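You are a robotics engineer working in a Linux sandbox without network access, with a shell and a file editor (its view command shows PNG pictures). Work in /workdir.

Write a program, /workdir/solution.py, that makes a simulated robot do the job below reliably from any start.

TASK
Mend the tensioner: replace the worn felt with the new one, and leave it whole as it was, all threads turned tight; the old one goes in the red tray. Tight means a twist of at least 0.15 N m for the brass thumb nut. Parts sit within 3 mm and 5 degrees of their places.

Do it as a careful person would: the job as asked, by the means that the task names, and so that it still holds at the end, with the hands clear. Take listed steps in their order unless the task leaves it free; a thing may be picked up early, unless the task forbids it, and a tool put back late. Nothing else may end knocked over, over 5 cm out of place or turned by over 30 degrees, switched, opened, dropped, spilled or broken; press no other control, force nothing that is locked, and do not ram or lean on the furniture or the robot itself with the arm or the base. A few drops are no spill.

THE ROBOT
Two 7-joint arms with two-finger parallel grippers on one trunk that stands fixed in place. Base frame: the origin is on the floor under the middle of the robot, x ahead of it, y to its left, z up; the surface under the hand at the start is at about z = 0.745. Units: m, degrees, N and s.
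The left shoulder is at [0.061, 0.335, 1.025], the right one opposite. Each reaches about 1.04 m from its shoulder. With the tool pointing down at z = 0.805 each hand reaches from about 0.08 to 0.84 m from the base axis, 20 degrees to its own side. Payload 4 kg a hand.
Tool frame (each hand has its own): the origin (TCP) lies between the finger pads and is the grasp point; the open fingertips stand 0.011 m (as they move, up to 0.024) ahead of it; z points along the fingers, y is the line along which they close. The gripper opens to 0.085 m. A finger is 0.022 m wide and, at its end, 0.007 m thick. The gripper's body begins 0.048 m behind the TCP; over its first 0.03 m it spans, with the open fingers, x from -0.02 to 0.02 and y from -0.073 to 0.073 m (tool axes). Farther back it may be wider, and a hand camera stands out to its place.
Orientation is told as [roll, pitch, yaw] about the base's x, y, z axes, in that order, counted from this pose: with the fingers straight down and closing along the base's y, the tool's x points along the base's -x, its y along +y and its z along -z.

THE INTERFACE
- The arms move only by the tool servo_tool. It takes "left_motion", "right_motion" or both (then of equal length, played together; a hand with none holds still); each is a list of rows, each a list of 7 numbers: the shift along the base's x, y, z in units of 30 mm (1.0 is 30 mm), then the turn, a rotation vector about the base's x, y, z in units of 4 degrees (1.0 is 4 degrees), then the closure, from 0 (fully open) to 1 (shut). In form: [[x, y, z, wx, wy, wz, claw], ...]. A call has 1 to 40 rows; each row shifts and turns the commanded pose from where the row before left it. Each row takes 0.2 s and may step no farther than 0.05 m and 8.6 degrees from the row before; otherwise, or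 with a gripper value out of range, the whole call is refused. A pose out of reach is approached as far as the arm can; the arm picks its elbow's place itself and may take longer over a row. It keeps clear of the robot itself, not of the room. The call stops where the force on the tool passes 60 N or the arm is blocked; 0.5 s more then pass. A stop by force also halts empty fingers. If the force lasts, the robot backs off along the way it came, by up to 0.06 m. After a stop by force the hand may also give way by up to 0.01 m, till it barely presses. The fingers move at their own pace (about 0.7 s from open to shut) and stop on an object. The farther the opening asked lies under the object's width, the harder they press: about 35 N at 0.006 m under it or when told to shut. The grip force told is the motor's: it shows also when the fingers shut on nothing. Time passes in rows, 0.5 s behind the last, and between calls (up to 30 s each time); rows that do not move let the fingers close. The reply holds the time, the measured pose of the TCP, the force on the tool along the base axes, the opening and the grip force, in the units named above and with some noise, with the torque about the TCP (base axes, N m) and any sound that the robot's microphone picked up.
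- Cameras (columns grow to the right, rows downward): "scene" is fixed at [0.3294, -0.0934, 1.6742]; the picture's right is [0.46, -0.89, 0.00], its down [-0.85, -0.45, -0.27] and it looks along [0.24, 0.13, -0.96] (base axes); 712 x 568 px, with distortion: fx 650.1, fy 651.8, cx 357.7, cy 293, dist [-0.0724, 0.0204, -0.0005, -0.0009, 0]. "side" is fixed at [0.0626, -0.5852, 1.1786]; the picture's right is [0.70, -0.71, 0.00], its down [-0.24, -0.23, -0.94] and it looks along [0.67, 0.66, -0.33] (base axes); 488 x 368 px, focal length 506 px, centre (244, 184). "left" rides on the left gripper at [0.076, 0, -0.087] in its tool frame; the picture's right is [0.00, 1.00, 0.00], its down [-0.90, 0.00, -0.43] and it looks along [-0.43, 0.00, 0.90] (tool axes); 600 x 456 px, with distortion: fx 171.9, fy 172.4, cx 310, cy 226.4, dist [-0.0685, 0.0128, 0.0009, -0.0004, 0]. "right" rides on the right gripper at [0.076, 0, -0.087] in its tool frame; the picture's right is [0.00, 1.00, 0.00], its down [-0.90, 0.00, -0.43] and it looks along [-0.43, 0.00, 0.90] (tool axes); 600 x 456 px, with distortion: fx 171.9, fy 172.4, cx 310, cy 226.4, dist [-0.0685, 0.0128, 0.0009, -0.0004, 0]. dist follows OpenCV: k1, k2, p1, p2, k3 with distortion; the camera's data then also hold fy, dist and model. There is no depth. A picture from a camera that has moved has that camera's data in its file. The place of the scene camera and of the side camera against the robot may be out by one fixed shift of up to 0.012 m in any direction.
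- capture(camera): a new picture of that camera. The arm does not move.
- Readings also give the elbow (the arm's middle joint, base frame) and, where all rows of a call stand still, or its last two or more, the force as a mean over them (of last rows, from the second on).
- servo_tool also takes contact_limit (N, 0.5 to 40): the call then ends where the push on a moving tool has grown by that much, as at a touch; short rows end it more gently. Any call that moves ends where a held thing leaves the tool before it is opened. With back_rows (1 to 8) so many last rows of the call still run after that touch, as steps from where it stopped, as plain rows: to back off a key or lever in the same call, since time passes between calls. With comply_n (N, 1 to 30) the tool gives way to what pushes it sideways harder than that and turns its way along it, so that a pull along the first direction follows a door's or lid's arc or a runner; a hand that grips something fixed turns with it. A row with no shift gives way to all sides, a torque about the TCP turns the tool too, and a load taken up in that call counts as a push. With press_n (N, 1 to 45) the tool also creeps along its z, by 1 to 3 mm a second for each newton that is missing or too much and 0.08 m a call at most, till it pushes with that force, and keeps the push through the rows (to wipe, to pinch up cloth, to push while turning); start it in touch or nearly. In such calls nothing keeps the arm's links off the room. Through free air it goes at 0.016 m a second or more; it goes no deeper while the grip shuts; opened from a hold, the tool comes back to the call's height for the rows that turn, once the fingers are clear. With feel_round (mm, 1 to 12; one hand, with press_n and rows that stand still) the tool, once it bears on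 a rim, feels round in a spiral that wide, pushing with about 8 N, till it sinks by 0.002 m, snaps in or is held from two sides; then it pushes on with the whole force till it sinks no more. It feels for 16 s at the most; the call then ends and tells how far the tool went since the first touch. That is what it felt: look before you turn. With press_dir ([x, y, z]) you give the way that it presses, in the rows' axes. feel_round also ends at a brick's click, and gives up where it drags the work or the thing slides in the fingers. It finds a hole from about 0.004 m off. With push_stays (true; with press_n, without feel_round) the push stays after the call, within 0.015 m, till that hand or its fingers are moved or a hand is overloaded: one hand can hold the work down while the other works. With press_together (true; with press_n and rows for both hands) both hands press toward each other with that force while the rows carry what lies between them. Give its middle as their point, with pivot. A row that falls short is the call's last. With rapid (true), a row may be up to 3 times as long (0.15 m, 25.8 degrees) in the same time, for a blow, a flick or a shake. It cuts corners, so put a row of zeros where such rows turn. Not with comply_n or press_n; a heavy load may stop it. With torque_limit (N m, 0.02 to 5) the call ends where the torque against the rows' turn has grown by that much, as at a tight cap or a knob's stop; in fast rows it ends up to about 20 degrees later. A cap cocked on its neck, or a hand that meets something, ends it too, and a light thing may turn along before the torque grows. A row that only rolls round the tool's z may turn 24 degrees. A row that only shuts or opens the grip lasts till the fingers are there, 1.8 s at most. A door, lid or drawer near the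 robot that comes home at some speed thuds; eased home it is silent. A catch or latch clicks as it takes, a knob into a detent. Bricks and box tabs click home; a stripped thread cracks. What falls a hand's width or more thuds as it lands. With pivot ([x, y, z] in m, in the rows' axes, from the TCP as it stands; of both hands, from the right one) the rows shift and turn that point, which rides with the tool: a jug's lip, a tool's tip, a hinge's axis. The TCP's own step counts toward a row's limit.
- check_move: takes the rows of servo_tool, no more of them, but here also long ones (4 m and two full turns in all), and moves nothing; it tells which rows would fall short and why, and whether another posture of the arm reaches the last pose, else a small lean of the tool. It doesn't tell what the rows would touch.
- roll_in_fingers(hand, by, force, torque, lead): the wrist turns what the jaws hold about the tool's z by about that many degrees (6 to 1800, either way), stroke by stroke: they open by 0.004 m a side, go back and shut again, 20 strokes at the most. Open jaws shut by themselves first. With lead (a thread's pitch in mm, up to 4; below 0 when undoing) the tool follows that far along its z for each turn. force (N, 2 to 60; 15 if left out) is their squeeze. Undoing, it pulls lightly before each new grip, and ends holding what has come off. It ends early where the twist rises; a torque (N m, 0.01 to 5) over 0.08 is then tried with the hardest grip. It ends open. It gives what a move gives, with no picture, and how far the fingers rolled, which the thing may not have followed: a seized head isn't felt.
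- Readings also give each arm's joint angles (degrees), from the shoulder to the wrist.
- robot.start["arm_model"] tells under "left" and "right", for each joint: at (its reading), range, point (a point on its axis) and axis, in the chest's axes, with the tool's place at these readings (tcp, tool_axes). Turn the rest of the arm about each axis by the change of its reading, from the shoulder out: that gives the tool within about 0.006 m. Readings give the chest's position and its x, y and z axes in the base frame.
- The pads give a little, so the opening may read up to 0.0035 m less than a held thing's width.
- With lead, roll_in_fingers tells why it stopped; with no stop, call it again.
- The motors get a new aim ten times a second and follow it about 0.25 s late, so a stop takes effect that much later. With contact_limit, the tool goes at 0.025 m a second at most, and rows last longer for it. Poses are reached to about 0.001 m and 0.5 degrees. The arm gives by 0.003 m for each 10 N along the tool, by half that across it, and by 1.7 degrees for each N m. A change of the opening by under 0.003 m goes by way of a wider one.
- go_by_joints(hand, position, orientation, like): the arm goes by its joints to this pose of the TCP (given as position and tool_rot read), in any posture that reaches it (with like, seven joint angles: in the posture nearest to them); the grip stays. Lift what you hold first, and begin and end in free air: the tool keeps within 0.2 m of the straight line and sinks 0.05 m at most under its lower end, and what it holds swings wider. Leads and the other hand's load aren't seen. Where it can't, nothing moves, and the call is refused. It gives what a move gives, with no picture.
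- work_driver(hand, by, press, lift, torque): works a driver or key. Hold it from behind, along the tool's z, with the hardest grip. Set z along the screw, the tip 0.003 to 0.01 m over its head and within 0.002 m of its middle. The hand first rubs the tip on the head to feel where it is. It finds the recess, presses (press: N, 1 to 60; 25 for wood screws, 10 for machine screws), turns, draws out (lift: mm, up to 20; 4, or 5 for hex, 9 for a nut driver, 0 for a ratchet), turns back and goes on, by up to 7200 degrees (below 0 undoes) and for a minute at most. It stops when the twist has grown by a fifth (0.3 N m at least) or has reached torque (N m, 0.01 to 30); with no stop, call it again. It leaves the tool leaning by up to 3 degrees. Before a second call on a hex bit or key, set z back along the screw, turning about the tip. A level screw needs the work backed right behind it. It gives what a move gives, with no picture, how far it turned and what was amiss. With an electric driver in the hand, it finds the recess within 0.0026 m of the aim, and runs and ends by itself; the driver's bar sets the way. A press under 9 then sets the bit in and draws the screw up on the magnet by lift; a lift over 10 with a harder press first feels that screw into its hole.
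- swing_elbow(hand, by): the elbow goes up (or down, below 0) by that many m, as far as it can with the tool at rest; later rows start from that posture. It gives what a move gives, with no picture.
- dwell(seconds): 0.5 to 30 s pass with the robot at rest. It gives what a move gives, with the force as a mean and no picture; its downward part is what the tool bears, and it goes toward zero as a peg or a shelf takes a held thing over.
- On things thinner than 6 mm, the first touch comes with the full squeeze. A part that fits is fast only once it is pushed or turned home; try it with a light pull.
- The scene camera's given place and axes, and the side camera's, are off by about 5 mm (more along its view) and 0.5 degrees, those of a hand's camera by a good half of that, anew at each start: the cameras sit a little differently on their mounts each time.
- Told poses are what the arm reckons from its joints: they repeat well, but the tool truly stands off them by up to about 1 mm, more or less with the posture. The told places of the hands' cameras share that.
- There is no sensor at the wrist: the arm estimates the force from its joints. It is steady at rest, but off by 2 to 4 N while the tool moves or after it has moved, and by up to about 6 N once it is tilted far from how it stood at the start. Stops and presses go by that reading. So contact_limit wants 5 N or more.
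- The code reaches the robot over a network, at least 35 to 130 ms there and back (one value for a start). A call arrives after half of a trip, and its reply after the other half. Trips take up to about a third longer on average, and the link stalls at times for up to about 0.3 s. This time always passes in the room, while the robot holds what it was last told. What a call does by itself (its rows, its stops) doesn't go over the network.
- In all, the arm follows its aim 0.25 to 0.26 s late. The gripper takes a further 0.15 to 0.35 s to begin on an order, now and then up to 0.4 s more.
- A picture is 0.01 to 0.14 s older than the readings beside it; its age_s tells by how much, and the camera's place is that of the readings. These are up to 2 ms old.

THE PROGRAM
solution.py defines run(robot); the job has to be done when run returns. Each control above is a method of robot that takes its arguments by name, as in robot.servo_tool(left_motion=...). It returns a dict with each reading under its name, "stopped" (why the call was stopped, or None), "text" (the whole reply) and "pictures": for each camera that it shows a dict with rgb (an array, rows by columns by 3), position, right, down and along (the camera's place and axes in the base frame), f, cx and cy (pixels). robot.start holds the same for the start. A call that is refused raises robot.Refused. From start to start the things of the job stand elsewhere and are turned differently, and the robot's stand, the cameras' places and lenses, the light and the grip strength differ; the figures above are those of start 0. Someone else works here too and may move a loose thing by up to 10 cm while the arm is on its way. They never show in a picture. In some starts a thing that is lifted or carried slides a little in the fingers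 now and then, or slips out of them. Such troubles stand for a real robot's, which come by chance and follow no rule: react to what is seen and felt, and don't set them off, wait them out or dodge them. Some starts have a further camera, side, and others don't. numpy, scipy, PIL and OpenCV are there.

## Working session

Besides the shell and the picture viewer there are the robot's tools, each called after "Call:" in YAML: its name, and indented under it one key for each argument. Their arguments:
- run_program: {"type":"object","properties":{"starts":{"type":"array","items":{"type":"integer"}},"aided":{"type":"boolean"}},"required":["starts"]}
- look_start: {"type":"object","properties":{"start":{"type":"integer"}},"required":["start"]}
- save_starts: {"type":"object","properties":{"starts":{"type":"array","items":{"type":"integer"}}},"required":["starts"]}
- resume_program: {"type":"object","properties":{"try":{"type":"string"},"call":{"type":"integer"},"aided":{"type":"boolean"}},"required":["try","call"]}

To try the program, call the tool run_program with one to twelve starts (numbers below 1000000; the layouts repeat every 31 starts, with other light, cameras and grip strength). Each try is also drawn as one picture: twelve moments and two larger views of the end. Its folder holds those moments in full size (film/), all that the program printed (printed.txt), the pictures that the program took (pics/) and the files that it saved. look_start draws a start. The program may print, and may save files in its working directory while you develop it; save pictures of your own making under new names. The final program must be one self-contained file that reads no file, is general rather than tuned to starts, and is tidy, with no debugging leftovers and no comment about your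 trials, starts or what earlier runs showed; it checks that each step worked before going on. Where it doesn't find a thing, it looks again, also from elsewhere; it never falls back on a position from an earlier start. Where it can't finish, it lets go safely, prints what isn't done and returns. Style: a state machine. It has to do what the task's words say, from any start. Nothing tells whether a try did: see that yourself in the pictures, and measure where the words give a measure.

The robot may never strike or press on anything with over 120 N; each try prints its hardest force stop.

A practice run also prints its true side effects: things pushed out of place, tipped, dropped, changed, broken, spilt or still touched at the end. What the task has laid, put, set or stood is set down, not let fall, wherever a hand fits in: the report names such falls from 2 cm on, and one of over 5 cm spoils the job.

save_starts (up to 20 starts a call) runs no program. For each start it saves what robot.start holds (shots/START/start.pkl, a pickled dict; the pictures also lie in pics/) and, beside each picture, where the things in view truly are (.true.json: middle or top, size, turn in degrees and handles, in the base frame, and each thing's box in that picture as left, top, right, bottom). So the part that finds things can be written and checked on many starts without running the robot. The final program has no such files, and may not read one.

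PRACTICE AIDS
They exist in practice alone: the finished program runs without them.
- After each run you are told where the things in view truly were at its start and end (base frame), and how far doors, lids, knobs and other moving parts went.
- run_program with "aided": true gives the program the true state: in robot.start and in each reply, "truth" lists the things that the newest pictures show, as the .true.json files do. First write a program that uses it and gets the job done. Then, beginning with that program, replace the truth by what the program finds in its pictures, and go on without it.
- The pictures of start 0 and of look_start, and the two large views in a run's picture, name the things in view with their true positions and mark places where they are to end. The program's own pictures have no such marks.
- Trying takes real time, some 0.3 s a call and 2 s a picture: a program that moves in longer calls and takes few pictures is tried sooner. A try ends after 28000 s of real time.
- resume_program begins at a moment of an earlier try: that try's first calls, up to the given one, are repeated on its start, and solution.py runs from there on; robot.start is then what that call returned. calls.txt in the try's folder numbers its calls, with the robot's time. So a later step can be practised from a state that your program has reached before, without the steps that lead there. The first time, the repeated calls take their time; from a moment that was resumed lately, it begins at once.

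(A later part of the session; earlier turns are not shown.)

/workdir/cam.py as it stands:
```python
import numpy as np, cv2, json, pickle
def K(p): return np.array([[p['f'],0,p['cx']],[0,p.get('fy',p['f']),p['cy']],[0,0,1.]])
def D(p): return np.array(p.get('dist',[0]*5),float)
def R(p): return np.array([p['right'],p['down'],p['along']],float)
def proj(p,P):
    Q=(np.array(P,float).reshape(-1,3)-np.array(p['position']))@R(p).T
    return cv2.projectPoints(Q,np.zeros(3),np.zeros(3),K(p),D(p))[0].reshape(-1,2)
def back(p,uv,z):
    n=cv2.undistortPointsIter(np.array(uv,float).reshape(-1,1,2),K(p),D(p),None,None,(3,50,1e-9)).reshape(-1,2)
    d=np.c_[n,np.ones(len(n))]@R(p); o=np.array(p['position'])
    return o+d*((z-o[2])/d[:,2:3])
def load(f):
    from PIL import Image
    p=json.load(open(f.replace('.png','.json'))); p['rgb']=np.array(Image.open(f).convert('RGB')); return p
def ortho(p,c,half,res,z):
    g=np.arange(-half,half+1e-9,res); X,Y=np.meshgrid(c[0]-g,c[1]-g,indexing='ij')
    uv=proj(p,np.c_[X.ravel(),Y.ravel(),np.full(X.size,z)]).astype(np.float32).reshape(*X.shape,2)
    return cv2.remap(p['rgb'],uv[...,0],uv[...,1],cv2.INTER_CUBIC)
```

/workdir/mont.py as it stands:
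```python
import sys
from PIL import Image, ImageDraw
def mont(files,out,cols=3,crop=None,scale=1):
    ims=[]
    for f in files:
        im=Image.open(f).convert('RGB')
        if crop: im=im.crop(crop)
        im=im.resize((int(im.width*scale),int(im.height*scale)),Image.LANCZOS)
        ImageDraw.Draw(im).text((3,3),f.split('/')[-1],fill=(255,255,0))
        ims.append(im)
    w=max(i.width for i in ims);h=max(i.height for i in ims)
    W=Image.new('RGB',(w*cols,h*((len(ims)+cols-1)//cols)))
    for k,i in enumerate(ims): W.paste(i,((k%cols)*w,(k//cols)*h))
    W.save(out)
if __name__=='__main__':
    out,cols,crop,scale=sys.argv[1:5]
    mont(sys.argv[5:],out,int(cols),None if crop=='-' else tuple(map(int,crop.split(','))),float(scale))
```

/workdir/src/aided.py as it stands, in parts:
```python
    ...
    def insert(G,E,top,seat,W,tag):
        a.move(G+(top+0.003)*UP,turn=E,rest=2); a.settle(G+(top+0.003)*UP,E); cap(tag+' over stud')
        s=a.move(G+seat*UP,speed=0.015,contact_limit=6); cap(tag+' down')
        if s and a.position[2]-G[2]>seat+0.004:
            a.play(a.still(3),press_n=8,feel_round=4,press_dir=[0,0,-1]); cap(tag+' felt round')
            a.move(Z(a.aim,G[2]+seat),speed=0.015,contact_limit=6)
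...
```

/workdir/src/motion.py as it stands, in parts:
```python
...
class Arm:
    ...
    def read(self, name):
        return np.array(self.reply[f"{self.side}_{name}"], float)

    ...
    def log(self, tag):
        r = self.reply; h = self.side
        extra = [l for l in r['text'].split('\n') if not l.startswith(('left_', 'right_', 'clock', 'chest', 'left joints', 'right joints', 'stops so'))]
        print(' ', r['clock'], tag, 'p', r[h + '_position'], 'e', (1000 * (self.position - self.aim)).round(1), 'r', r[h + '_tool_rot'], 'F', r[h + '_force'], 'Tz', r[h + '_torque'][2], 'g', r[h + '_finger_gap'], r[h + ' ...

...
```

```bash
cd /workdir; cat > src/view.py <<'EOF'
class View:
    """A picture with its camera model; `fix` shifts and turns the camera in its own axes."""

    def __init__(self, picture, fix=np.zeros(6)):
        self.picture = picture
        self.rgb = np.asarray(picture["rgb"])[..., :3].astype(np.float32)
        axes = np.array([picture["right"], picture["down"], picture["along"]], float)
        self.origin = np.array(picture["position"], float) + fix[:3] @ axes
        self.axes = Rotation.from_rotvec(fix[3:]).as_matrix() @ axes
        self.focal = np.array([picture["f"], picture.get("fy", picture["f"])], float)
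        self.centre = np.array([picture["cx"], picture["cy"]], float)
        self.dist = picture.get("dist") or [0.0] * 5
        self.size = np.array(self.rgb.shape[1::-1])

    def pixels(self, points):
        local = (np.asarray(points, float) - self.origin) @ self.axes.T
        depth = np.maximum(local[..., 2], 1e-6)
        x, y = local[..., 0] / depth, local[..., 1] / depth
        r2 = x * x + y * y
        k1, k2, p1, p2, k3 = self.dist
        gain = 1 + r2 * (k1 + r2 * (k2 + r2 * k3))
        bent = np.stack([x * gain + 2 * p1 * x * y + p2 * (r2 + 2 * x * x),
                         y * gain + 2 * p2 * x * y + p1 * (r2 + 2 * y * y)], axis=-1)
        in_field = r2 < 0.6 * np.sum((self.size / self.focal) ** 2)
        return np.where(in_field[..., None], bent * self.focal + self.centre, -10.0)

    def sample(self, points):
        """The colours at a grid of points, and which of these points the picture shows."""
        at = self.pixels(points).astype(np.float32)
        shown = np.all((at > 1) & (at < self.size - 2), axis=-1)
        colours = cv2.remap(self.rgb, at, None, cv2.INTER_CUBIC, borderMode=cv2.BORDER_REPLICATE)
        return np.maximum(colours, 0), shown
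EOF
cat > ev.py <<'EOF'
import numpy as np, cv2, json, glob, re, sys
from scipy.spatial.transform import Rotation
from scipy.optimize import least_squares
from cam import load
exec(open('src/view.py').read())
def ring(c,r,n=48):
    a=np.arange(n)*2*np.pi/n; d=np.stack([np.cos(a),np.sin(a),0*a],1); return c+r*d,d
def edge_points(v,c,r,band=0.002,n=48):
    _,d=ring(c,r,n); s=np.arange(-band-0.0005,band+0.00051,0.00025)
    col,ok=v.sample(c+d[:,None]*(r+s)[None,:,None])
    col=np.sqrt(col+5)
    g=np.linalg.norm(col[:,4:]-col[:,:-4],axis=2); s=s[2:-2]
    k=np.clip(g.argmax(1),1,len(s)-2); i=np.arange(n)
    a,b,cc=g[i,k-1],g[i,k],g[i,k+1]
    off=np.clip(0.5*(a-cc)/np.minimum(a-2*b+cc,-1e-6),-1,1)
    return c+d*(r+s[k]+off*0.00025)[:,None], b
def fit(v,c,r,band=0.002):
    c=np.array(c,float)
    for it in range(3):
        P,w=edge_points(v,c,r,band)
        f=least_squares(lambda x:1000*(np.linalg.norm(P[:,:2]-x[:2]/1000,axis=1)-x[2]/1000),np.r_[c[:2],r]*1000,loss='cauchy',f_scale=0.3)
        c[:2]=f.x[:2]/1000
    return c,f.x[2],np.median(abs(f.fun)),np.median(w)
if __name__=='__main__':
    P='runs/008_start11/pics/%03d_left.png'
    N=np.array([0.67,0.16,0.793])
    obs=[]
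    for n in (4,7,9,13,17,32):
        p=load(P%n); v=View(p); c,r,e,w=fit(v,N,0.015,0.004); c,r,e,w=fit(v,c,0.015); print(n,(1000*(c-N)).round(2),round(r,2),round(e,2),round(w,1)); obs.append((p,v.pixels(c)))
    def res(x):
        fix=np.r_[x[:3]/1000,np.radians(x[3:6])]
        return np.r_[np.concatenate([(View(p,fix).pixels(N+x[6:]/1000)-u)/0.25 for p,u in obs]),x[:3]/2.5,x[3:6]/0.3,x[8]/0.2]
    f=least_squares(res,np.zeros(9)); print(f.x.round(2),f.fun.round(1))
    fix=np.r_[f.x[:3]/1000,np.radians(f.x[3:6])]; np.save('v/fix11.npy',fix)
    for n,c,rs in [(9,N,[15,3.2]),(32,N,[15,3.2]),(76,[.555,.156,.758],[15,3.2]),(79,[.555,.156,.758],[15,3.2]),(180,[.555,.156,.758],[15,3.2]),
        (97,[.574,.224,.760],[11,3.2]),(159,[.574,.224,.760],[11,3.2]),(97,[.574,.224,.748],[18]),(159,[.574,.224,.748],[18]),(99,[.574,.224,.748],[18]),(81,[.67,.16,.780],[11]),(85,[.67,.16,.780],[11]),
        (102,[.67,.16,.765],[17]),(107,[.67,.16,.765],[17]),(119,[.62,-.07,.755],[17,3.7]),(127,[.601,.413,.769],[17,3.7]),(129,[.601,.413,.769],[17,3.7]),(135,[.601,.413,.769],[17,3.7]),(139,[.601,.413,.810],[17,3.7]),(127,[.601,.413,.750],[30]),(135,[.601,.413,.750],[30]),(122,[.67,.16,.759],[18]),(124,[.67,.16,.759],[18]),(151,[.67,.16,.765],[17]),(122,[.67,.16,.792],[2.5]),(124,[.67,.16,.792],[2.5])]:
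        v=View(load(P%n),fix)
        for r in rs:
            cc,rr,e,w=fit(v,c,r/1000); print(n,r,(1000*(cc-c)).round(2),round(rr,2),round(e,2),round(w,1))
EOF
python3 ev.py
```

```text
4 [-4.69  3.37  0.  ] 14.94 0.27 2.1
7 [-4.71  3.54  0.  ] 14.62 0.15 2.7
9 [-5.08  4.09  0.  ] 14.55 0.11 3.6
13 [1.26 5.77 0.  ] 15.06 0.57 2.7
17 [5.87 0.04 0.  ] 14.29 0.17 4.5
32 [-5.17  4.11  0.  ] 14.47 0.15 3.3
[ 0.19  5.61  0.33 -0.18  0.01  0.05 -0.37  0.1  -0.01] [-0.1 -0.4 -0.  -0.9 -0.5  0.8  1.7 -0.5 -0.8  1.  -0.4 -0.2  0.1  2.2
  0.1 -0.6  0.   0.2 -0.1]
9 15 [-0.44  0.3   0.  ] 14.75 0.12 3.5
9 3.2 [-0.28  0.4   0.  ] 1.97 0.06 9.3
32 15 [-0.32  0.14  0.  ] 14.72 0.15 3.2
32 3.2 [-0.35  0.52  0.  ] 2.01 0.06 10.5
76 15 [-0.37  0.5   0.  ] 14.61 0.17 2.8
76 3.2 [-0.06  0.33  0.  ] 3.06 0.08 7.9
79 15 [-0.2   0.65  0.  ] 14.91 0.26 2.0
79 3.2 [-0.2   0.73  0.  ] 3.01 0.07 6.9
180 15 [-0.14  0.56  0.  ] 14.6 0.11 4.4
180 3.2 [-0.08  0.41  0.  ] 3.01 0.06 10.6
97 11 [0.07 0.83 0.  ] 10.3 0.15 2.3
97 3.2 [-0.21  0.27  0.  ] 2.66 0.06 10.5
159 11 [-0.13  0.25  0.  ] 10.15 0.11 3.1
159 3.2 [-0.11  0.1   0.  ] 2.72 0.1 12.0
97 18 [-0.86  0.24  0.  ] 18.08 0.23 2.2
159 18 [-0.1  0.3  0. ] 17.79 0.28 3.2
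99 18 [-0.86  0.16  0.  ] 18.0 0.28 2.3
81 11 [0.68 0.36 0.  ] 10.45 0.49 1.4
85 11 [-0.42  0.56  0.  ] 9.78 0.26 3.5
102 17 [-0.95  0.97  0.  ] 17.07 0.24 5.7
107 17 [-1.2   0.96  0.  ] 17.32 0.31 7.0
119 17 [-0.11  1.16  0.  ] 17.08 0.18 2.3
119 3.7 [0.49 0.4  0.  ] 3.2 0.07 4.0
127 17 [-0.46  0.27  0.  ] 17.22 0.2 5.4
127 3.7 [-0.19  0.09  0.  ] 3.51 0.18 5.2
129 17 [ 0.19 -0.52  0.  ] 17.04 0.28 4.4
129 3.7 [-0.23 -0.24  0.  ] 3.79 0.09 5.5
135 17 [-0.09 -0.05  0.  ] 16.75 0.22 3.6
135 3.7 [-0.04  0.03  0.  ] 3.76 0.12 5.2
139 17 [-0.66  0.24  0.  ] 16.42 0.27 2.7
139 3.7 [-0.9  0.1  0. ] 3.53 0.16 5.2
127 30 [0.24 0.1  0.  ] 30.1 0.14 3.8
135 30 [ 0.84 -0.15  0.  ] 30.21 0.33 3.2
122 18 [-0.48  0.43  0.  ] 16.58 0.31 1.9
124 18 [0.22 0.21 0.  ] 16.83 0.24 1.3
151 17 [-0.76  0.4   0.  ] 16.79 0.28 1.4
122 2.5 [-0.42  0.53  0.  ] 1.79 0.14 3.2
124 2.5 [ 0.04 -0.32  0.  ] 1.96 0.13 3.9
```

```bash
cd /workdir; for s in 0 1 6 11; do ls runs/008_start$s/pics/*.png | grep -v "000_\|scene" | head -6; done > v/l.txt; python3 mont.py v/a.png 6 260,175,360,285 2.7 $(cat v/l.txt)
```

```text
(no output)
```

View /workdir/v/a.png

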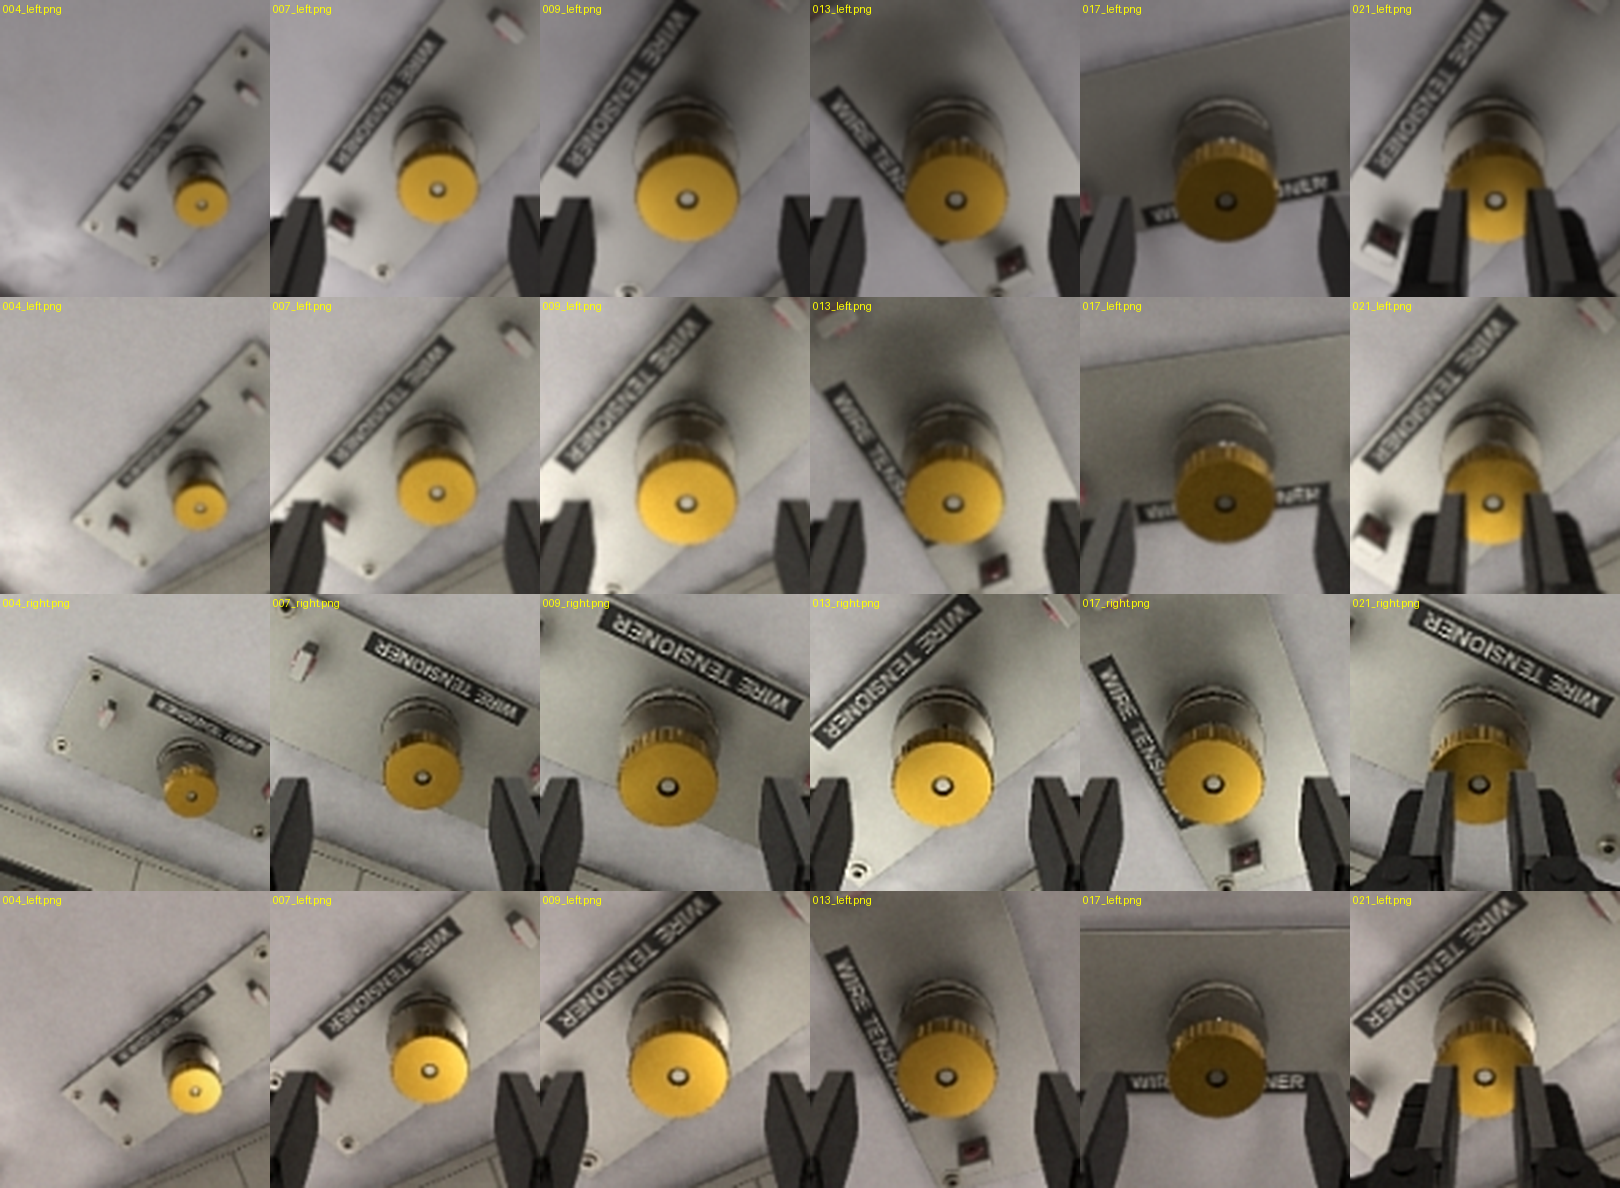

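Call:
save_starts:
  starts: [31,32,33,34,35,36,37,38,39,40,41,42,43,44,45,46,47,57,59,61]

```text
shots/31: start.pkl, pics/000_scene.true.json, pics/000_right.true.json, pics/000_left.true.json, pics/000_side.true.json
shots/32: start.pkl, pics/000_scene.true.json, pics/000_right.true.json, pics/000_left.true.json, pics/000_side.true.json
shots/33: start.pkl, pics/000_scene.true.json, pics/000_right.true.json, pics/000_left.true.json, pics/000_side.true.json
shots/34: start.pkl, pics/000_scene.true.json, pics/000_right.true.json, pics/000_left.true.json, pics/000_side.true.json
shots/35: start.pkl, pics/000_scene.true.json, pics/000_right.true.json, pics/000_left.true.json, pics/000_side.true.json
shots/36: start.pkl, pics/000_scene.true.json, pics/000_right.true.json, pics/000_left.true.json, pics/000_side.true.json
shots/37: start.pkl, pics/000_scene.true.json, pics/000_right.true.json, pics/000_left.true.json, pics/000_side.true.json
shots/38: start.pkl, pics/000_scene.true.json, pics/000_right.true.json, pics/000_left.true.json, pics/000_side.true.json
shots/39: start.pkl, pics/000_scene.true.json, pics/000_right.true.json, pics/000_left.true.json, pics/000_side.true.json
shots/40: start.pkl, pics/000_scene.true.json, pics/000_right.true.json, pics/000_left.true.json, pics/000_side.true.json
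shots/41: start.pkl, pics/000_scene.true.json, pics/000_right.true.json, pics/000_left.true.json, pics/000_side.true.json
shots/42: start.pkl, pics/000_scene.true.json, pics/000_right.true.json, pics/000_left.true.json, pics/000_side.true.json
shots/43: start.pkl, pics/000_scene.true.json, pics/000_right.true.json, pics/000_left.true.json, pics/000_side.true.json
shots/44: start.pkl, pics/000_scene.true.json, pics/000_right.true.json, pics/000_left.true.json, pics/000_side.true.json
shots/45: start.pkl, pics/000_scene.true.json, pics/000_right.true.json, pics/000_left.true.json, pics/000_side.true.json
shots/46: start.pkl, pics/000_scene.true.json, pics/000_right.true.json, pics/000_left.true.json, pics/000_side.true.json
shots/47: start.pkl, pics/000_scene.true.json, pics/000_right.true.json, pics/000_left.true.json, pics/000_side.true.json
shots/57: start.pkl, pics/000_scene.true.json, pics/000_right.true.json, pics/000_left.true.json, pics/000_side.true.json
shots/59: start.pkl, pics/000_scene.true.json, pics/000_right.true.json, pics/000_left.true.json, pics/000_side.true.json
shots/61: start.pkl, pics/000_scene.true.json, pics/000_right.true.json, pics/000_left.true.json, pics/000_side.true.json
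```

```bash
cd /workdir; cat > v/t.py <<'EOF'
import sys; sys.path.insert(0,'.')
from ev import *
fix=np.load('v/fix11.npy')
ims=[]
for n,z in ((7,0.749),(122,0.749),(7,0.745),(122,0.770)):
    v=View(load('runs/008_start11/pics/%03d_left.png'%n),fix)
    g=np.arange(-0.1,0.1,0.00025); X,Y=np.meshgrid(0.67-g[200:600],0.16-g,indexing='ij')
    c,_=v.sample(np.stack([X,Y,0*X+z],-1)); c=np.clip(c*1.3,0,255).astype(np.uint8).copy()
    for k in range(0,800,40): cv2.line(c,(k,0),(k,8 if k%200 else 400),(0,0,255),1)
    for k in range(0,400,40): cv2.line(c,(0,k),(8 if k%200 else 800,k),(0,0,255),1)
    ims.append(c)
cv2.imwrite('v/a.png',np.vstack([np.hstack(ims[:2]),np.hstack(ims[2:])])[...,::-1])
EOF
python3 v/t.py; python3 - <<'EOF'
import pickle,numpy as np
from scipy.spatial.transform import Rotation as R
for s in (0,3,8,15,22,28):
    d=pickle.load(open(f'/workdir/shots/{s}/start.pkl','rb')); p=d['pictures']['left']
    T=R.from_euler('xyz',d['left_tool_rot'],degrees=True)
    print(s,list(d['pictures']),T.inv().apply(np.array(p['position'])-d['left_position']).round(4),T.inv().apply(p['along']).round(3),p['f'],p['cx'],p['cy'],p['dist'],p['rgb'].shape,d['left_position'],d['right_position'])
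print([k for k in d], type(p['dist']))
EOF
```

```text
0 ['scene', 'right', 'left', 'side'] [-0.0765  0.      0.0863] [ 0.432  0.    -0.902] 171.9 310.0 226.4 [-0.0685  0.0128  0.0009 -0.0004  0.    ] (456, 600, 3) [0.497, 0.2199, 1.0313] [0.4989, -0.3353, 1.0312]
3 ['scene', 'right', 'left', 'side'] [-0.0762  0.0003  0.0864] [ 0.429 -0.001 -0.903] 171.9 310.0 226.4 [-0.0685  0.0128  0.0009 -0.0004  0.    ] (456, 600, 3) [0.4846, 0.2459, 1.0785] [0.5202, -0.1552, 1.0322]
8 ['scene', 'right', 'left', 'side'] [-0.0768  0.0001  0.0863] [ 0.432 -0.001 -0.902] 171.9 310.0 226.4 [-0.0685  0.0128  0.0009 -0.0004  0.    ] (456, 600, 3) [0.4996, 0.2143, 1.0393] [0.4989, -0.3356, 0.9837]
15 ['scene', 'right', 'left', 'side'] [-0.0762 -0.0004  0.0864] [ 0.431  0.    -0.902] 171.9 310.0 226.4 [-0.0685  0.0128  0.0009 -0.0004  0.    ] (456, 600, 3) [0.4411, 0.1302, 1.0687] [0.499, -0.3352, 0.9831]
22 ['scene', 'right', 'left', 'side'] [-0.0764  0.0001  0.0864] [ 0.431 -0.    -0.902] 171.9 310.0 226.4 [-0.0685  0.0128  0.0009 -0.0004  0.    ] (456, 600, 3) [0.5223, 0.3474, 1.0118] [0.4491, -0.1003, 1.0934]
28 ['scene', 'right', 'left', 'side'] [-0.0766  0.      0.0866] [ 0.43  -0.001 -0.903] 171.9 310.0 226.4 [-0.0685  0.0128  0.0009 -0.0004  0.    ] (456, 600, 3) [0.4513, 0.0874, 1.0687] [0.4707, -0.415, 1.096]
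['stopped', 'text', 'clock', 'left_position', 'left_tool_rot', 'left_force', 'left_torque', 'left_finger_gap', 'left_grip_force', 'left_joint angles', 'left_elbow', 'right_position', 'right_tool_rot', 'right_force', 'right_torque', 'right_finger_gap', 'right_grip_force', 'right_joint angles', 'right_elbow', 'chest position', 'chest axes', 'pictures', 'arm_model'] <class 'numpy.ndarray'>
```

View /workdir/v/a.png

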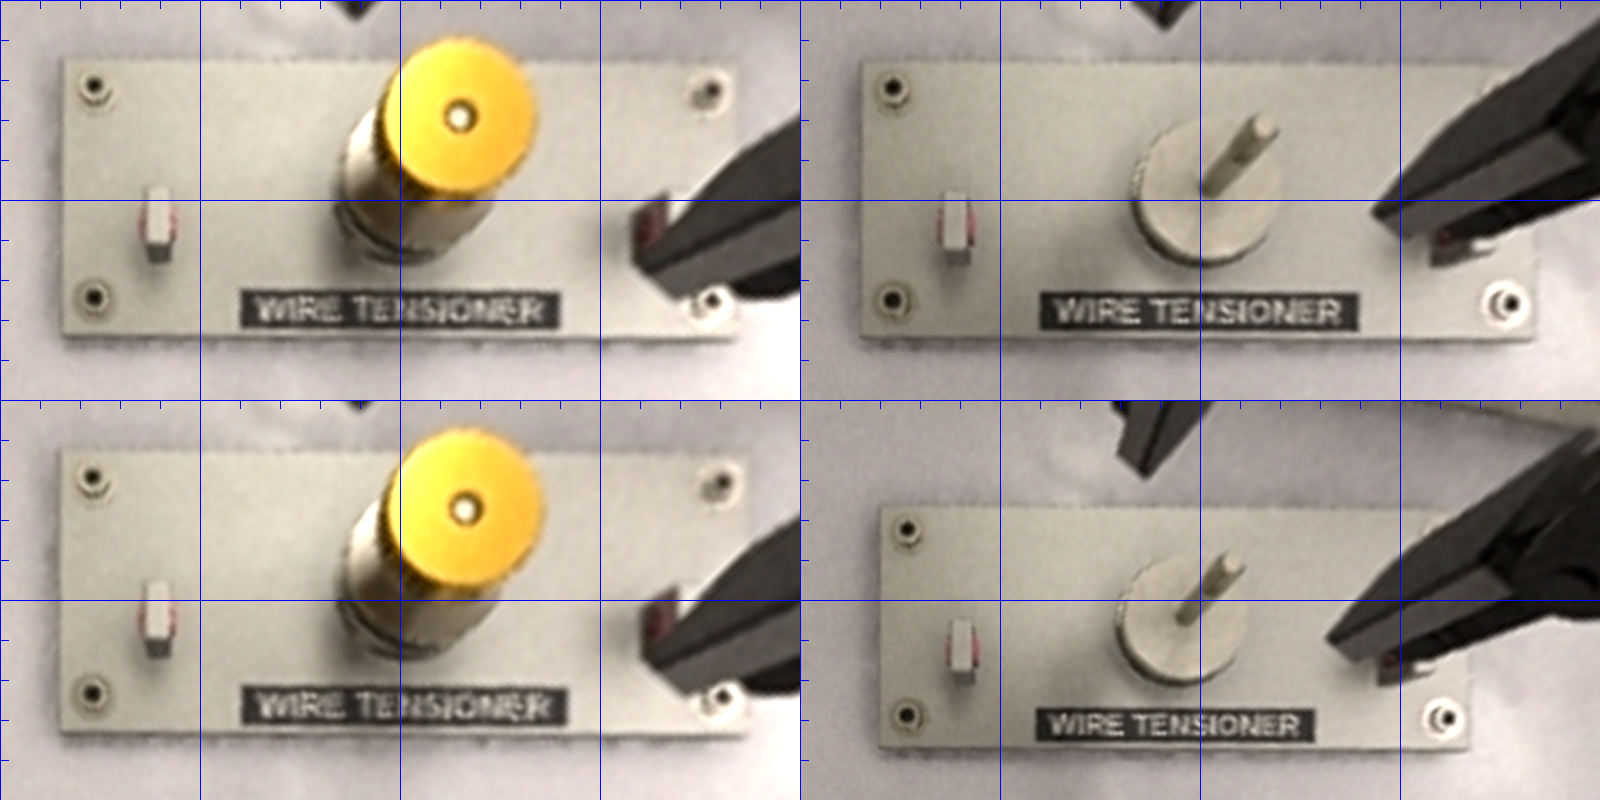

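```bash
cd /workdir; cat > src/head.py <<'EOF'
"""Mends the wire tensioner: takes the stack apart, swaps the felt and screws it tight again."""
from dataclasses import dataclass

import cv2
import numpy as np
from scipy.optimize import least_squares
from scipy.spatial.transform import Rotation

UP = np.array([0.0, 0.0, 1.0])
STILL = np.zeros(3)

# The bench and the parts, in metres; heights count from the table top.
TABLE = 0.745
STUD_TOP = 0.047
PLATE_TOP = 0.004
LABEL_OFFSET = 0.0275
HOLDER_SEAT = 0.018
TRAY_SIZE = (0.100, 0.080)
TRAY_RIM = 0.020
TRAY_FLOOR = 0.004


@dataclass(frozen=True)
class Part:
    name: str
    width: float      # where the fingers hold it
    height: float
    radius: float
    seat: float       # of its foot, when it sits on the stud
    tips: float       # how far over its foot the fingertips end
    rings: tuple      # its round edges, each as radius and height over its foot


NUT = Part("thumb nut", 0.0295, 0.013, 0.015, 0.035, 0.0015, ((0.0031, 0.013), (0.0147, 0.013)))
DISC = Part("pressure disc", 0.020, 0.015, 0.018, 0.020, 0.0055, ((0.0028, 0.015), (0.0102, 0.015), (0.018, 0.003)))
WORN = Part("worn felt", 0.0335, 0.006, 0.017, 0.014, 0.001, ((0.0035, 0.006), (0.017, 0.006)))
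NEW = Part("new felt", 0.0335, 0.006, 0.017, 0.014, 0.001, ((0.0035, 0.006), (0.017, 0.006)))


class Trouble(Exception):
    """The job cannot go on."""


class Slip(Exception):
    """The part has left the fingers."""


def at_height(point, z):
    return np.array([point[0], point[1], z])


def apart(a, b):
    return float(np.hypot(a[0] - b[0], a[1] - b[1]))


def direction(degrees):
    angle = np.radians(degrees)
    return np.stack([np.cos(angle), np.sin(angle), np.zeros_like(angle)], axis=-1)


def ramp(value, low, high):
    return np.clip((value - low) / (high - low), 0.0, 1.0)


EOF
cat > src/vision.py <<'EOF'
# ---------------------------------------------------------------- seeing

class View:
    """A picture with its camera's model; `fix` shifts and turns the camera in its own axes."""

    def __init__(self, picture, fix=np.zeros(6)):
        self.picture = picture
        self.rgb = np.asarray(picture["rgb"])[..., :3].astype(np.float32)
        axes = np.array([picture["right"], picture["down"], picture["along"]], float)
        self.origin = np.array(picture["position"], float) + fix[:3] @ axes
        self.axes = Rotation.from_rotvec(fix[3:]).as_matrix() @ axes
        self.focal = np.array([picture["f"], picture.get("fy", picture["f"])], float)
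        self.centre = np.array([picture["cx"], picture["cy"]], float)
        self.dist = np.zeros(5) if picture.get("dist") is None else np.array(picture["dist"], float)
        self.size = np.array(self.rgb.shape[1::-1])

    def pixels(self, points):
        local = (np.asarray(points, float) - self.origin) @ self.axes.T
        depth = np.maximum(local[..., 2], 1e-6)
        x, y = local[..., 0] / depth, local[..., 1] / depth
        r2 = x * x + y * y
        k1, k2, p1, p2, k3 = self.dist
        gain = 1 + r2 * (k1 + r2 * (k2 + r2 * k3))
        bent = np.stack([x * gain + 2 * p1 * x * y + p2 * (r2 + 2 * x * x),
                         y * gain + 2 * p2 * x * y + p1 * (r2 + 2 * y * y)], axis=-1)
        in_field = r2 < 0.4 * np.sum((self.size / self.focal) ** 2)
        return np.where(in_field[..., None], bent * self.focal + self.centre, -10.0)

    def sample(self, points):
        """The colours at a grid of points, and which of these points the picture shows."""
        at = self.pixels(points).astype(np.float32)
        shown = np.all((at > 1) & (at < self.size - 2), axis=-1)
        colours = cv2.remap(self.rgb, at, None, cv2.INTER_CUBIC, borderMode=cv2.BORDER_REPLICATE)
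        return np.maximum(colours, 0) * shown[..., None], shown

    def white(self, near, half=0.2):
        """The colour of the table, the brightest wide surface round a point."""
        colours, shown = self.sample(square(near, half, half / 40))
        colours = colours[shown]
        if len(colours) < 50:
            return np.full(3, 255.0)
        level = colours.min(axis=1)
        low, high = np.percentile(level, [75, 92])
        return np.median(colours[(level >= low) & (level <= high)], axis=0) + 1


def square(centre, half, step):
    line = np.arange(-round(half / step), round(half / step) + 1) * step
    x, y = np.meshgrid(line, line)
    return np.stack([x, y, np.zeros_like(x)], axis=-1) + centre


class Plan:
    """A view redrawn from straight above, on the level plane through `centre`."""

    def __init__(self, view, centre, half, step, white):
        self.step = step
        self.points = square(centre, half, step)
        colours, self.shown = view.sample(self.points)
        self.rgb = (colours / white).astype(np.float32)
        red, green, blue = np.moveaxis(self.rgb, -1, 0)
        self.light = self.rgb.mean(axis=-1)
        self.yellow = (green - blue) / (green + blue + 0.05)
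        self.red = (red - green) / (red + green + 0.05)

    def offsets(self, reach):
        return np.moveaxis(square(STILL, reach + 2 * self.step, self.step)[..., :2], -1, 0)

    def mean(self, layer, weights):
        return cv2.filter2D(layer.astype(np.float32), -1, (weights / np.abs(weights).sum()).astype(np.float32))

    def zone(self, layer, inner, outer):
        """The layer's mean between two circles round each point."""
        radius = np.hypot(*self.offsets(outer))
        return self.mean(layer, 1.0 * ((radius >= inner) & (radius <= outer)))

    def slopes(self):
        level = np.log(self.rgb + 0.1)
        per_mm = 0.001 / (8 * self.step)
        return cv2.Sobel(level, -1, 1, 0) * per_mm, cv2.Sobel(level, -1, 0, 1) * per_mm

    def ring(self, radius):
        """How well the edges round each point follow a circle: 1 for a whole one, 0 for none."""
        dx, dy = self.slopes()
        energy = (dx * dx + dy * dy).sum(axis=-1) + 0.03 ** 2
        x, y = self.offsets(radius)
        weights = np.maximum(0, 1 - np.abs(np.hypot(x, y) - radius) / (1.2 * self.step))
        angle = 2 * np.arctan2(y, x)
        fit = 0
        for layer, wave in (((dx * dx - dy * dy), np.cos(angle)), (2 * dx * dy, np.sin(angle))):
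            fit = fit + cv2.filter2D(layer.sum(axis=-1) / energy, -1, (weights * wave / weights.sum()).astype(np.float32))
        return fit

    def peaks(self, score, least, spacing=0.02):
        """The local maxima of a score as (value, point), the best first."""
        size = 2 * int(spacing / self.step) + 1
        score = (score * self.shown).astype(np.float32)
        top = (score >= least) & (score >= cv2.dilate(score, np.ones((size, size), np.uint8)))
        return sorted(zip(score[top], self.points[top]), key=lambda peak: -peak[0])


def find_tensioner(view, near, half):
    """The top of the brass nut on its labelled plate, and the way the label faces; or None."""
    white = view.white(at_height(near, TABLE), half)
    plan = Plan(view, at_height(near, TABLE + NUT.seat + NUT.height), half, 0.002, white)
    brass = ramp(plan.yellow, 0.12, 0.28)
    ways = direction(np.arange(0.0, 360.0, 2.0))[:, None]
    line = np.cross(UP, ways) * np.linspace(-0.036, 0.036, 25)[:, None]
    found = []
    for score, top in plan.peaks(plan.zone(brass, 0.004, 0.013) - plan.zone(brass, 0.018, 0.026), 0.55):
        foot = at_height(top, TABLE + PLATE_TOP)
        light = lambda out: np.log((view.sample(foot + ways * out + line)[0] / white).mean(axis=-1) + 0.1)
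        contrast = np.max([np.clip(np.minimum(light(out - 0.008), light(out + 0.008)) - light(out), -0.1, 0.3).mean(axis=1)
                           for out in LABEL_OFFSET + np.arange(-0.004, 0.005, 0.002)], axis=0)
        contrast[ways[:, 0] @ top > 0] = 0
        found.append((contrast.max(), score, top, ways[contrast.argmax(), 0]))
    return found


def find_holder(view, near, half):
    """The foot of a white felt on the black holder, or None."""
    white = view.white(at_height(near, TABLE), half)
    top = Plan(view, at_height(near, TABLE + HOLDER_SEAT + NEW.height), half, 0.002, white)
    base = Plan(view, at_height(near, TABLE + 0.005), half, 0.002, white)
    pale, black = ramp(top.light, 0.35, 0.55) * (top.yellow < 0.2), ramp(base.light, 0.55, 0.35)
    score = top.zone(pale, 0.006, 0.014) * base.zone(black, 0.020, 0.028) * base.zone(1 - black, 0.036, 0.044)
    return top.peaks(score, 0.1)


def find_tray(view, near, half):
    """The middle of the red tray's floor, or None."""
    white = view.white(at_height(near, TABLE), half)
    plan = Plan(view, at_height(near, TABLE + TRAY_RIM), half, 0.003, white)
    red = ramp(plan.red, 0.22, 0.35) * (plan.yellow < 0.2)
    layer = red - (1 - red) * ramp(plan.light, 0.4, 0.6)
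    x, y = plan.offsets(np.hypot(*TRAY_SIZE) / 2)
    fits = []
    for along in direction(np.arange(0.0, 180.0, 7.5)):
        inside = (np.abs(x * along[0] + y * along[1]) < TRAY_SIZE[0] / 2) & (np.abs(y * along[0] - x * along[1]) < TRAY_SIZE[1] / 2)
        fits.append(plan.mean(layer, 1.0 * inside))
    return plan.peaks(np.max(fits, axis=0), 0.1, 0.05)
EOF
cat > v/t.py <<'EOF'
import sys,json,glob,pickle,time; sys.path.insert(0,'.')
exec(open('src/head.py').read()+open('src/vision.py').read())
for s in sorted(int(x.split('/')[1]) for x in glob.glob('shots/*')):
    th={}
    for f in glob.glob(f'shots/{s%31}/pics/*.true.json')+glob.glob(f'shots/{s}/pics/*.true.json'):
        for t in json.load(open(f))['things']: th[t['name']]=t
    d=pickle.load(open(f'shots/{s}/start.pkl','rb'))
    v=View(d['pictures']['scene']); N=np.array(th['brass thumb nut']['centre'])
    t0=time.time()
    F=sorted(find_tensioner(v,np.array([0.65,0,0]),0.5),key=lambda f:-f[0])
    e=lambda p,n: int(1000*apart(p,th[n]['centre'])) if n in th else -1
    print(s,'N',[(round(float(c),2),round(float(sc),2),e(t,'brass thumb nut'))+((int(np.degrees(np.arctan2(w[1],w[0]))%360),) if k==0 else ()) for k,(c,sc,t,w) in enumerate(F[:3])],
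      'H',[(round(float(sc),2),e(p,'new felt')) for sc,p in find_holder(v,N,0.4)[:2]],'T',[(round(float(sc),2),e(p,'red tray')) for sc,p in find_tray(v,N,0.4)[:2]])
print(time.time()-t0)
EOF
python3 v/t.py | tr -d "'" | sed 's/, / /g'
```

```text
0 N [(0.23 1.0 4 180) (0.09 0.91 182) (0.05 0.63 196)] H [(0.76 4) (0.43 619)] T [(0.94 1)]
1 N [(0.23 1.0 16 180) (0.22 1.0 15) (0.09 0.84 266)] H [(0.88 11) (0.38 634)] T [(0.96 14)]
2 N [(0.2 0.59 558 268) (0.2 1.0 14) (0.19 1.0 14)] H [(1.0 16) (0.35 557)] T [(0.91 15)]
3 N [(0.25 0.99 14 180) (0.1 0.88 192) (0.07 0.56 197)] H [(0.41 10) (0.35 341)] T [(0.96 14)]
4 N [(0.19 1.0 10 178) (0.18 1.0 8) (0.1 0.87 202)] H [(0.87 11) (0.39 289)] T [(0.93 11)]
5 N [(0.21 1.0 4 178) (0.11 0.76 307)] H [(0.98 7) (0.33 417)] T [(0.95 2)]
6 N [(0.21 1.0 9 134) (0.09 0.9 264) (0.06 0.77 267)] H [(0.87 14) (0.48 709)] T [(0.96 8)]
7 N [(0.2 1.0 8 180) (0.08 0.9 305) (0.05 0.58 323)] H [(0.85 13) (0.4 324)] T [(0.81 11)]
8 N [(0.2 0.99 16 180) (0.19 0.99 18) (0.08 0.9 236)] H [(0.86 17) (0.4 578)] T [(0.96 16)]
9 N [(0.19 1.0 10 178) (0.08 0.69 212)] H [(0.97 12) (0.33 379)] T [(0.94 11)]
10 N [(0.2 1.0 7 180) (0.11 0.66 239)] H [(0.91 12) (0.37 623)] T [(0.94 8)]
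11 N [(0.23 1.0 7 180) (0.23 1.0 8) (0.12 0.65 227)] H [(0.99 7) (0.33 314)] T [(0.91 8)]
12 N [(0.21 1.0 6 178) (0.12 0.62 149)] H [(0.98 5) (0.33 662)] T [(0.87 6) (0.87 9)]
13 N [(0.19 1.0 4 180) (0.09 0.87 231) (0.06 0.65 245)] H [(0.81 8) (0.37 279)] T [(0.95 5)]
14 N [(0.2 0.99 6 180) (0.08 0.89 202) (0.05 0.59 204)] H [(0.91 6) (0.37 283)] T [(0.95 6)]
15 N [(0.22 1.0 20 180) (0.08 0.9 214) (0.06 0.62 221)] H [(0.86 19) (0.35 458)] T [(0.96 17)]
16 N [(0.2 0.99 10 180) (0.1 0.9 235) (0.06 0.72 254)] H [(0.89 10) (0.37 276)] T [(0.95 11)]
17 N [(0.17 1.0 4 180) (0.09 0.86 196) (0.05 0.59 217)] H [(0.84 3) (0.38 478)] T [(0.97 1)]
18 N [(0.21 1.0 11 178) (0.1 0.73 154)] H [(0.99 8) (0.34 374)] T [(0.89 18)]
19 N [(0.19 1.0 18 180) (0.18 1.0 16) (0.18 1.0 18)] H [(1.0 18) (0.35 222)] T [(0.92 16)]
20 N [(0.21 1.0 2 176) (0.21 1.0 4) (0.14 0.62 227)] H [(0.99 4) (0.37 601)] T [(0.93 4)]
21 N [(0.21 1.0 10 180) (0.21 1.0 10) (0.1 0.85 222)] H [(0.9 9) (0.36 615)] T [(0.79 11)]
22 N [(0.18 1.0 7 180) (0.09 0.83 252) (0.02 0.61 185)] H [(0.81 4) (0.36 277)] T [(0.94 8)]
23 N [(0.21 1.0 4 180) (0.08 0.83 193) (0.06 0.56 175)] H [(0.92 7) (0.38 682)] T [(0.92 1)]
24 N [(0.18 1.0 8 180) (0.08 0.86 193) (0.01 0.59 183)] H [(0.91 9) (0.4 487)] T [(0.95 9)]
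25 N [(0.23 0.99 4 178) (0.08 0.89 286) (0.06 0.65 276)] H [(0.95 5) (0.41 226)] T [(0.93 5)]
26 N [(0.22 1.0 4 178) (0.13 0.7 218) (0.04 0.59 632)] H [(1.0 5) (0.37 494)] T [(0.89 6)]
27 N [(0.2 0.98 4 178) (0.1 0.89 198) (0.06 0.65 227)] H [(0.96 5) (0.41 452)] T [(0.94 4)]
28 N [(0.22 1.0 17 136) (0.11 0.8 235)] H [(0.99 19) (0.43 417)] T [(0.91 -1)]
29 N [(0.21 1.0 10 178) (0.09 0.85 247) (0.01 0.57 142)] H [(0.44 5) (0.34 680)] T [(0.93 13)]
30 N [(0.19 1.0 5 180) (0.09 0.92 134) (0.06 0.63 163)] H [(0.87 3) (0.38 329)] T [(0.94 4)]
31 N [(0.19 0.99 12 180) (0.11 0.9 189) (0.06 0.67 203)] H [(0.84 14) (0.45 638)] T [(0.97 14)]
32 N [(0.17 0.99 7 180) (0.1 0.88 270) (0.01 0.63 108)] H [(0.9 3) (0.39 635)] T [(0.94 5)]
33 N [(0.2 0.99 14 180) (0.09 0.89 205) (0.07 0.63 207)] H [(0.94 16) (0.41 330)] T [(0.94 13)]
34 N [(0.2 0.97 6 180) (0.09 0.92 205) (0.05 0.74 221)] H [(0.89 2) (0.42 594)] T [(0.5 7)]
35 N [(0.22 1.0 10 180) (0.09 0.88 193) (0.01 0.61 229)] H [(0.82 7) (0.43 632)] T [(0.83 10)]
36 N [(0.21 1.0 6 180) (0.2 1.0 8) (0.08 0.89 297)] H [(0.95 8) (0.39 584)] T [(0.91 7)]
37 N [(0.18 0.99 16 134) (0.1 0.85 266) (0.06 0.56 264)] H [(0.83 16) (0.36 276)] T [(0.94 14)]
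38 N [(0.2 1.0 8 176) (0.1 0.85 292)] H [(1.0 9) (0.34 406)] T [(0.92 11)]
39 N [(0.2 1.0 12 180) (0.09 0.83 240) (0.03 0.56 150)] H [(0.9 10) (0.39 592)] T [(0.93 14)]
40 N [(0.24 1.0 6 180) (0.09 0.92 205) (0.06 0.62 225)] H [(0.97 7) (0.4 433)] T [(0.89 11)]
41 N [(0.19 1.0 12 178) (0.13 0.83 230) (0.05 0.57 220)] H [(0.93 11) (0.36 279)] T [(0.92 13)]
42 N [(0.18 1.0 14 180) (0.1 0.85 245) (0.06 0.65 244)] H [(0.86 13) (0.47 699)] T [(0.97 15)]
43 N [(0.2 1.0 14 180)] H [(0.98 16) (0.33 179)] T [(0.95 14)]
44 N [(0.14 1.0 14 180) (0.09 0.84 209) (0.06 0.56 220)] H [(0.9 14) (0.44 628)] T [(0.97 10)]
45 N [(0.18 0.99 8 180) (0.08 0.9 197) (0.06 0.65 206)] H [(0.86 3) (0.41 280)] T [(0.96 7)]
46 N [(0.2 1.0 10 174) (0.1 0.89 207) (0.05 0.68 217)] H [(0.96 7) (0.4 528)] T [(0.97 10)]
47 N [(0.2 1.0 4 180) (0.08 0.92 227) (0.05 0.65 244)] H [(0.93 4) (0.43 622)] T [(0.96 5)]
57 N [(0.18 1.0 22 180) (0.1 0.85 215) (0.06 0.56 214)] H [(0.85 19) (0.34 299)] T [(0.94 21)]
59 N [(0.2 1.0 13 134) (0.09 0.91 229) (0.06 0.63 229)] H [(0.91 12) (0.37 313)] T [(0.92 -1)]
61 N [(0.21 0.99 8 180) (0.08 0.95 139) (0.05 0.68 173)] H [(0.79 7) (0.39 639)] T [(0.97 8)]
0.2744126319885254
```

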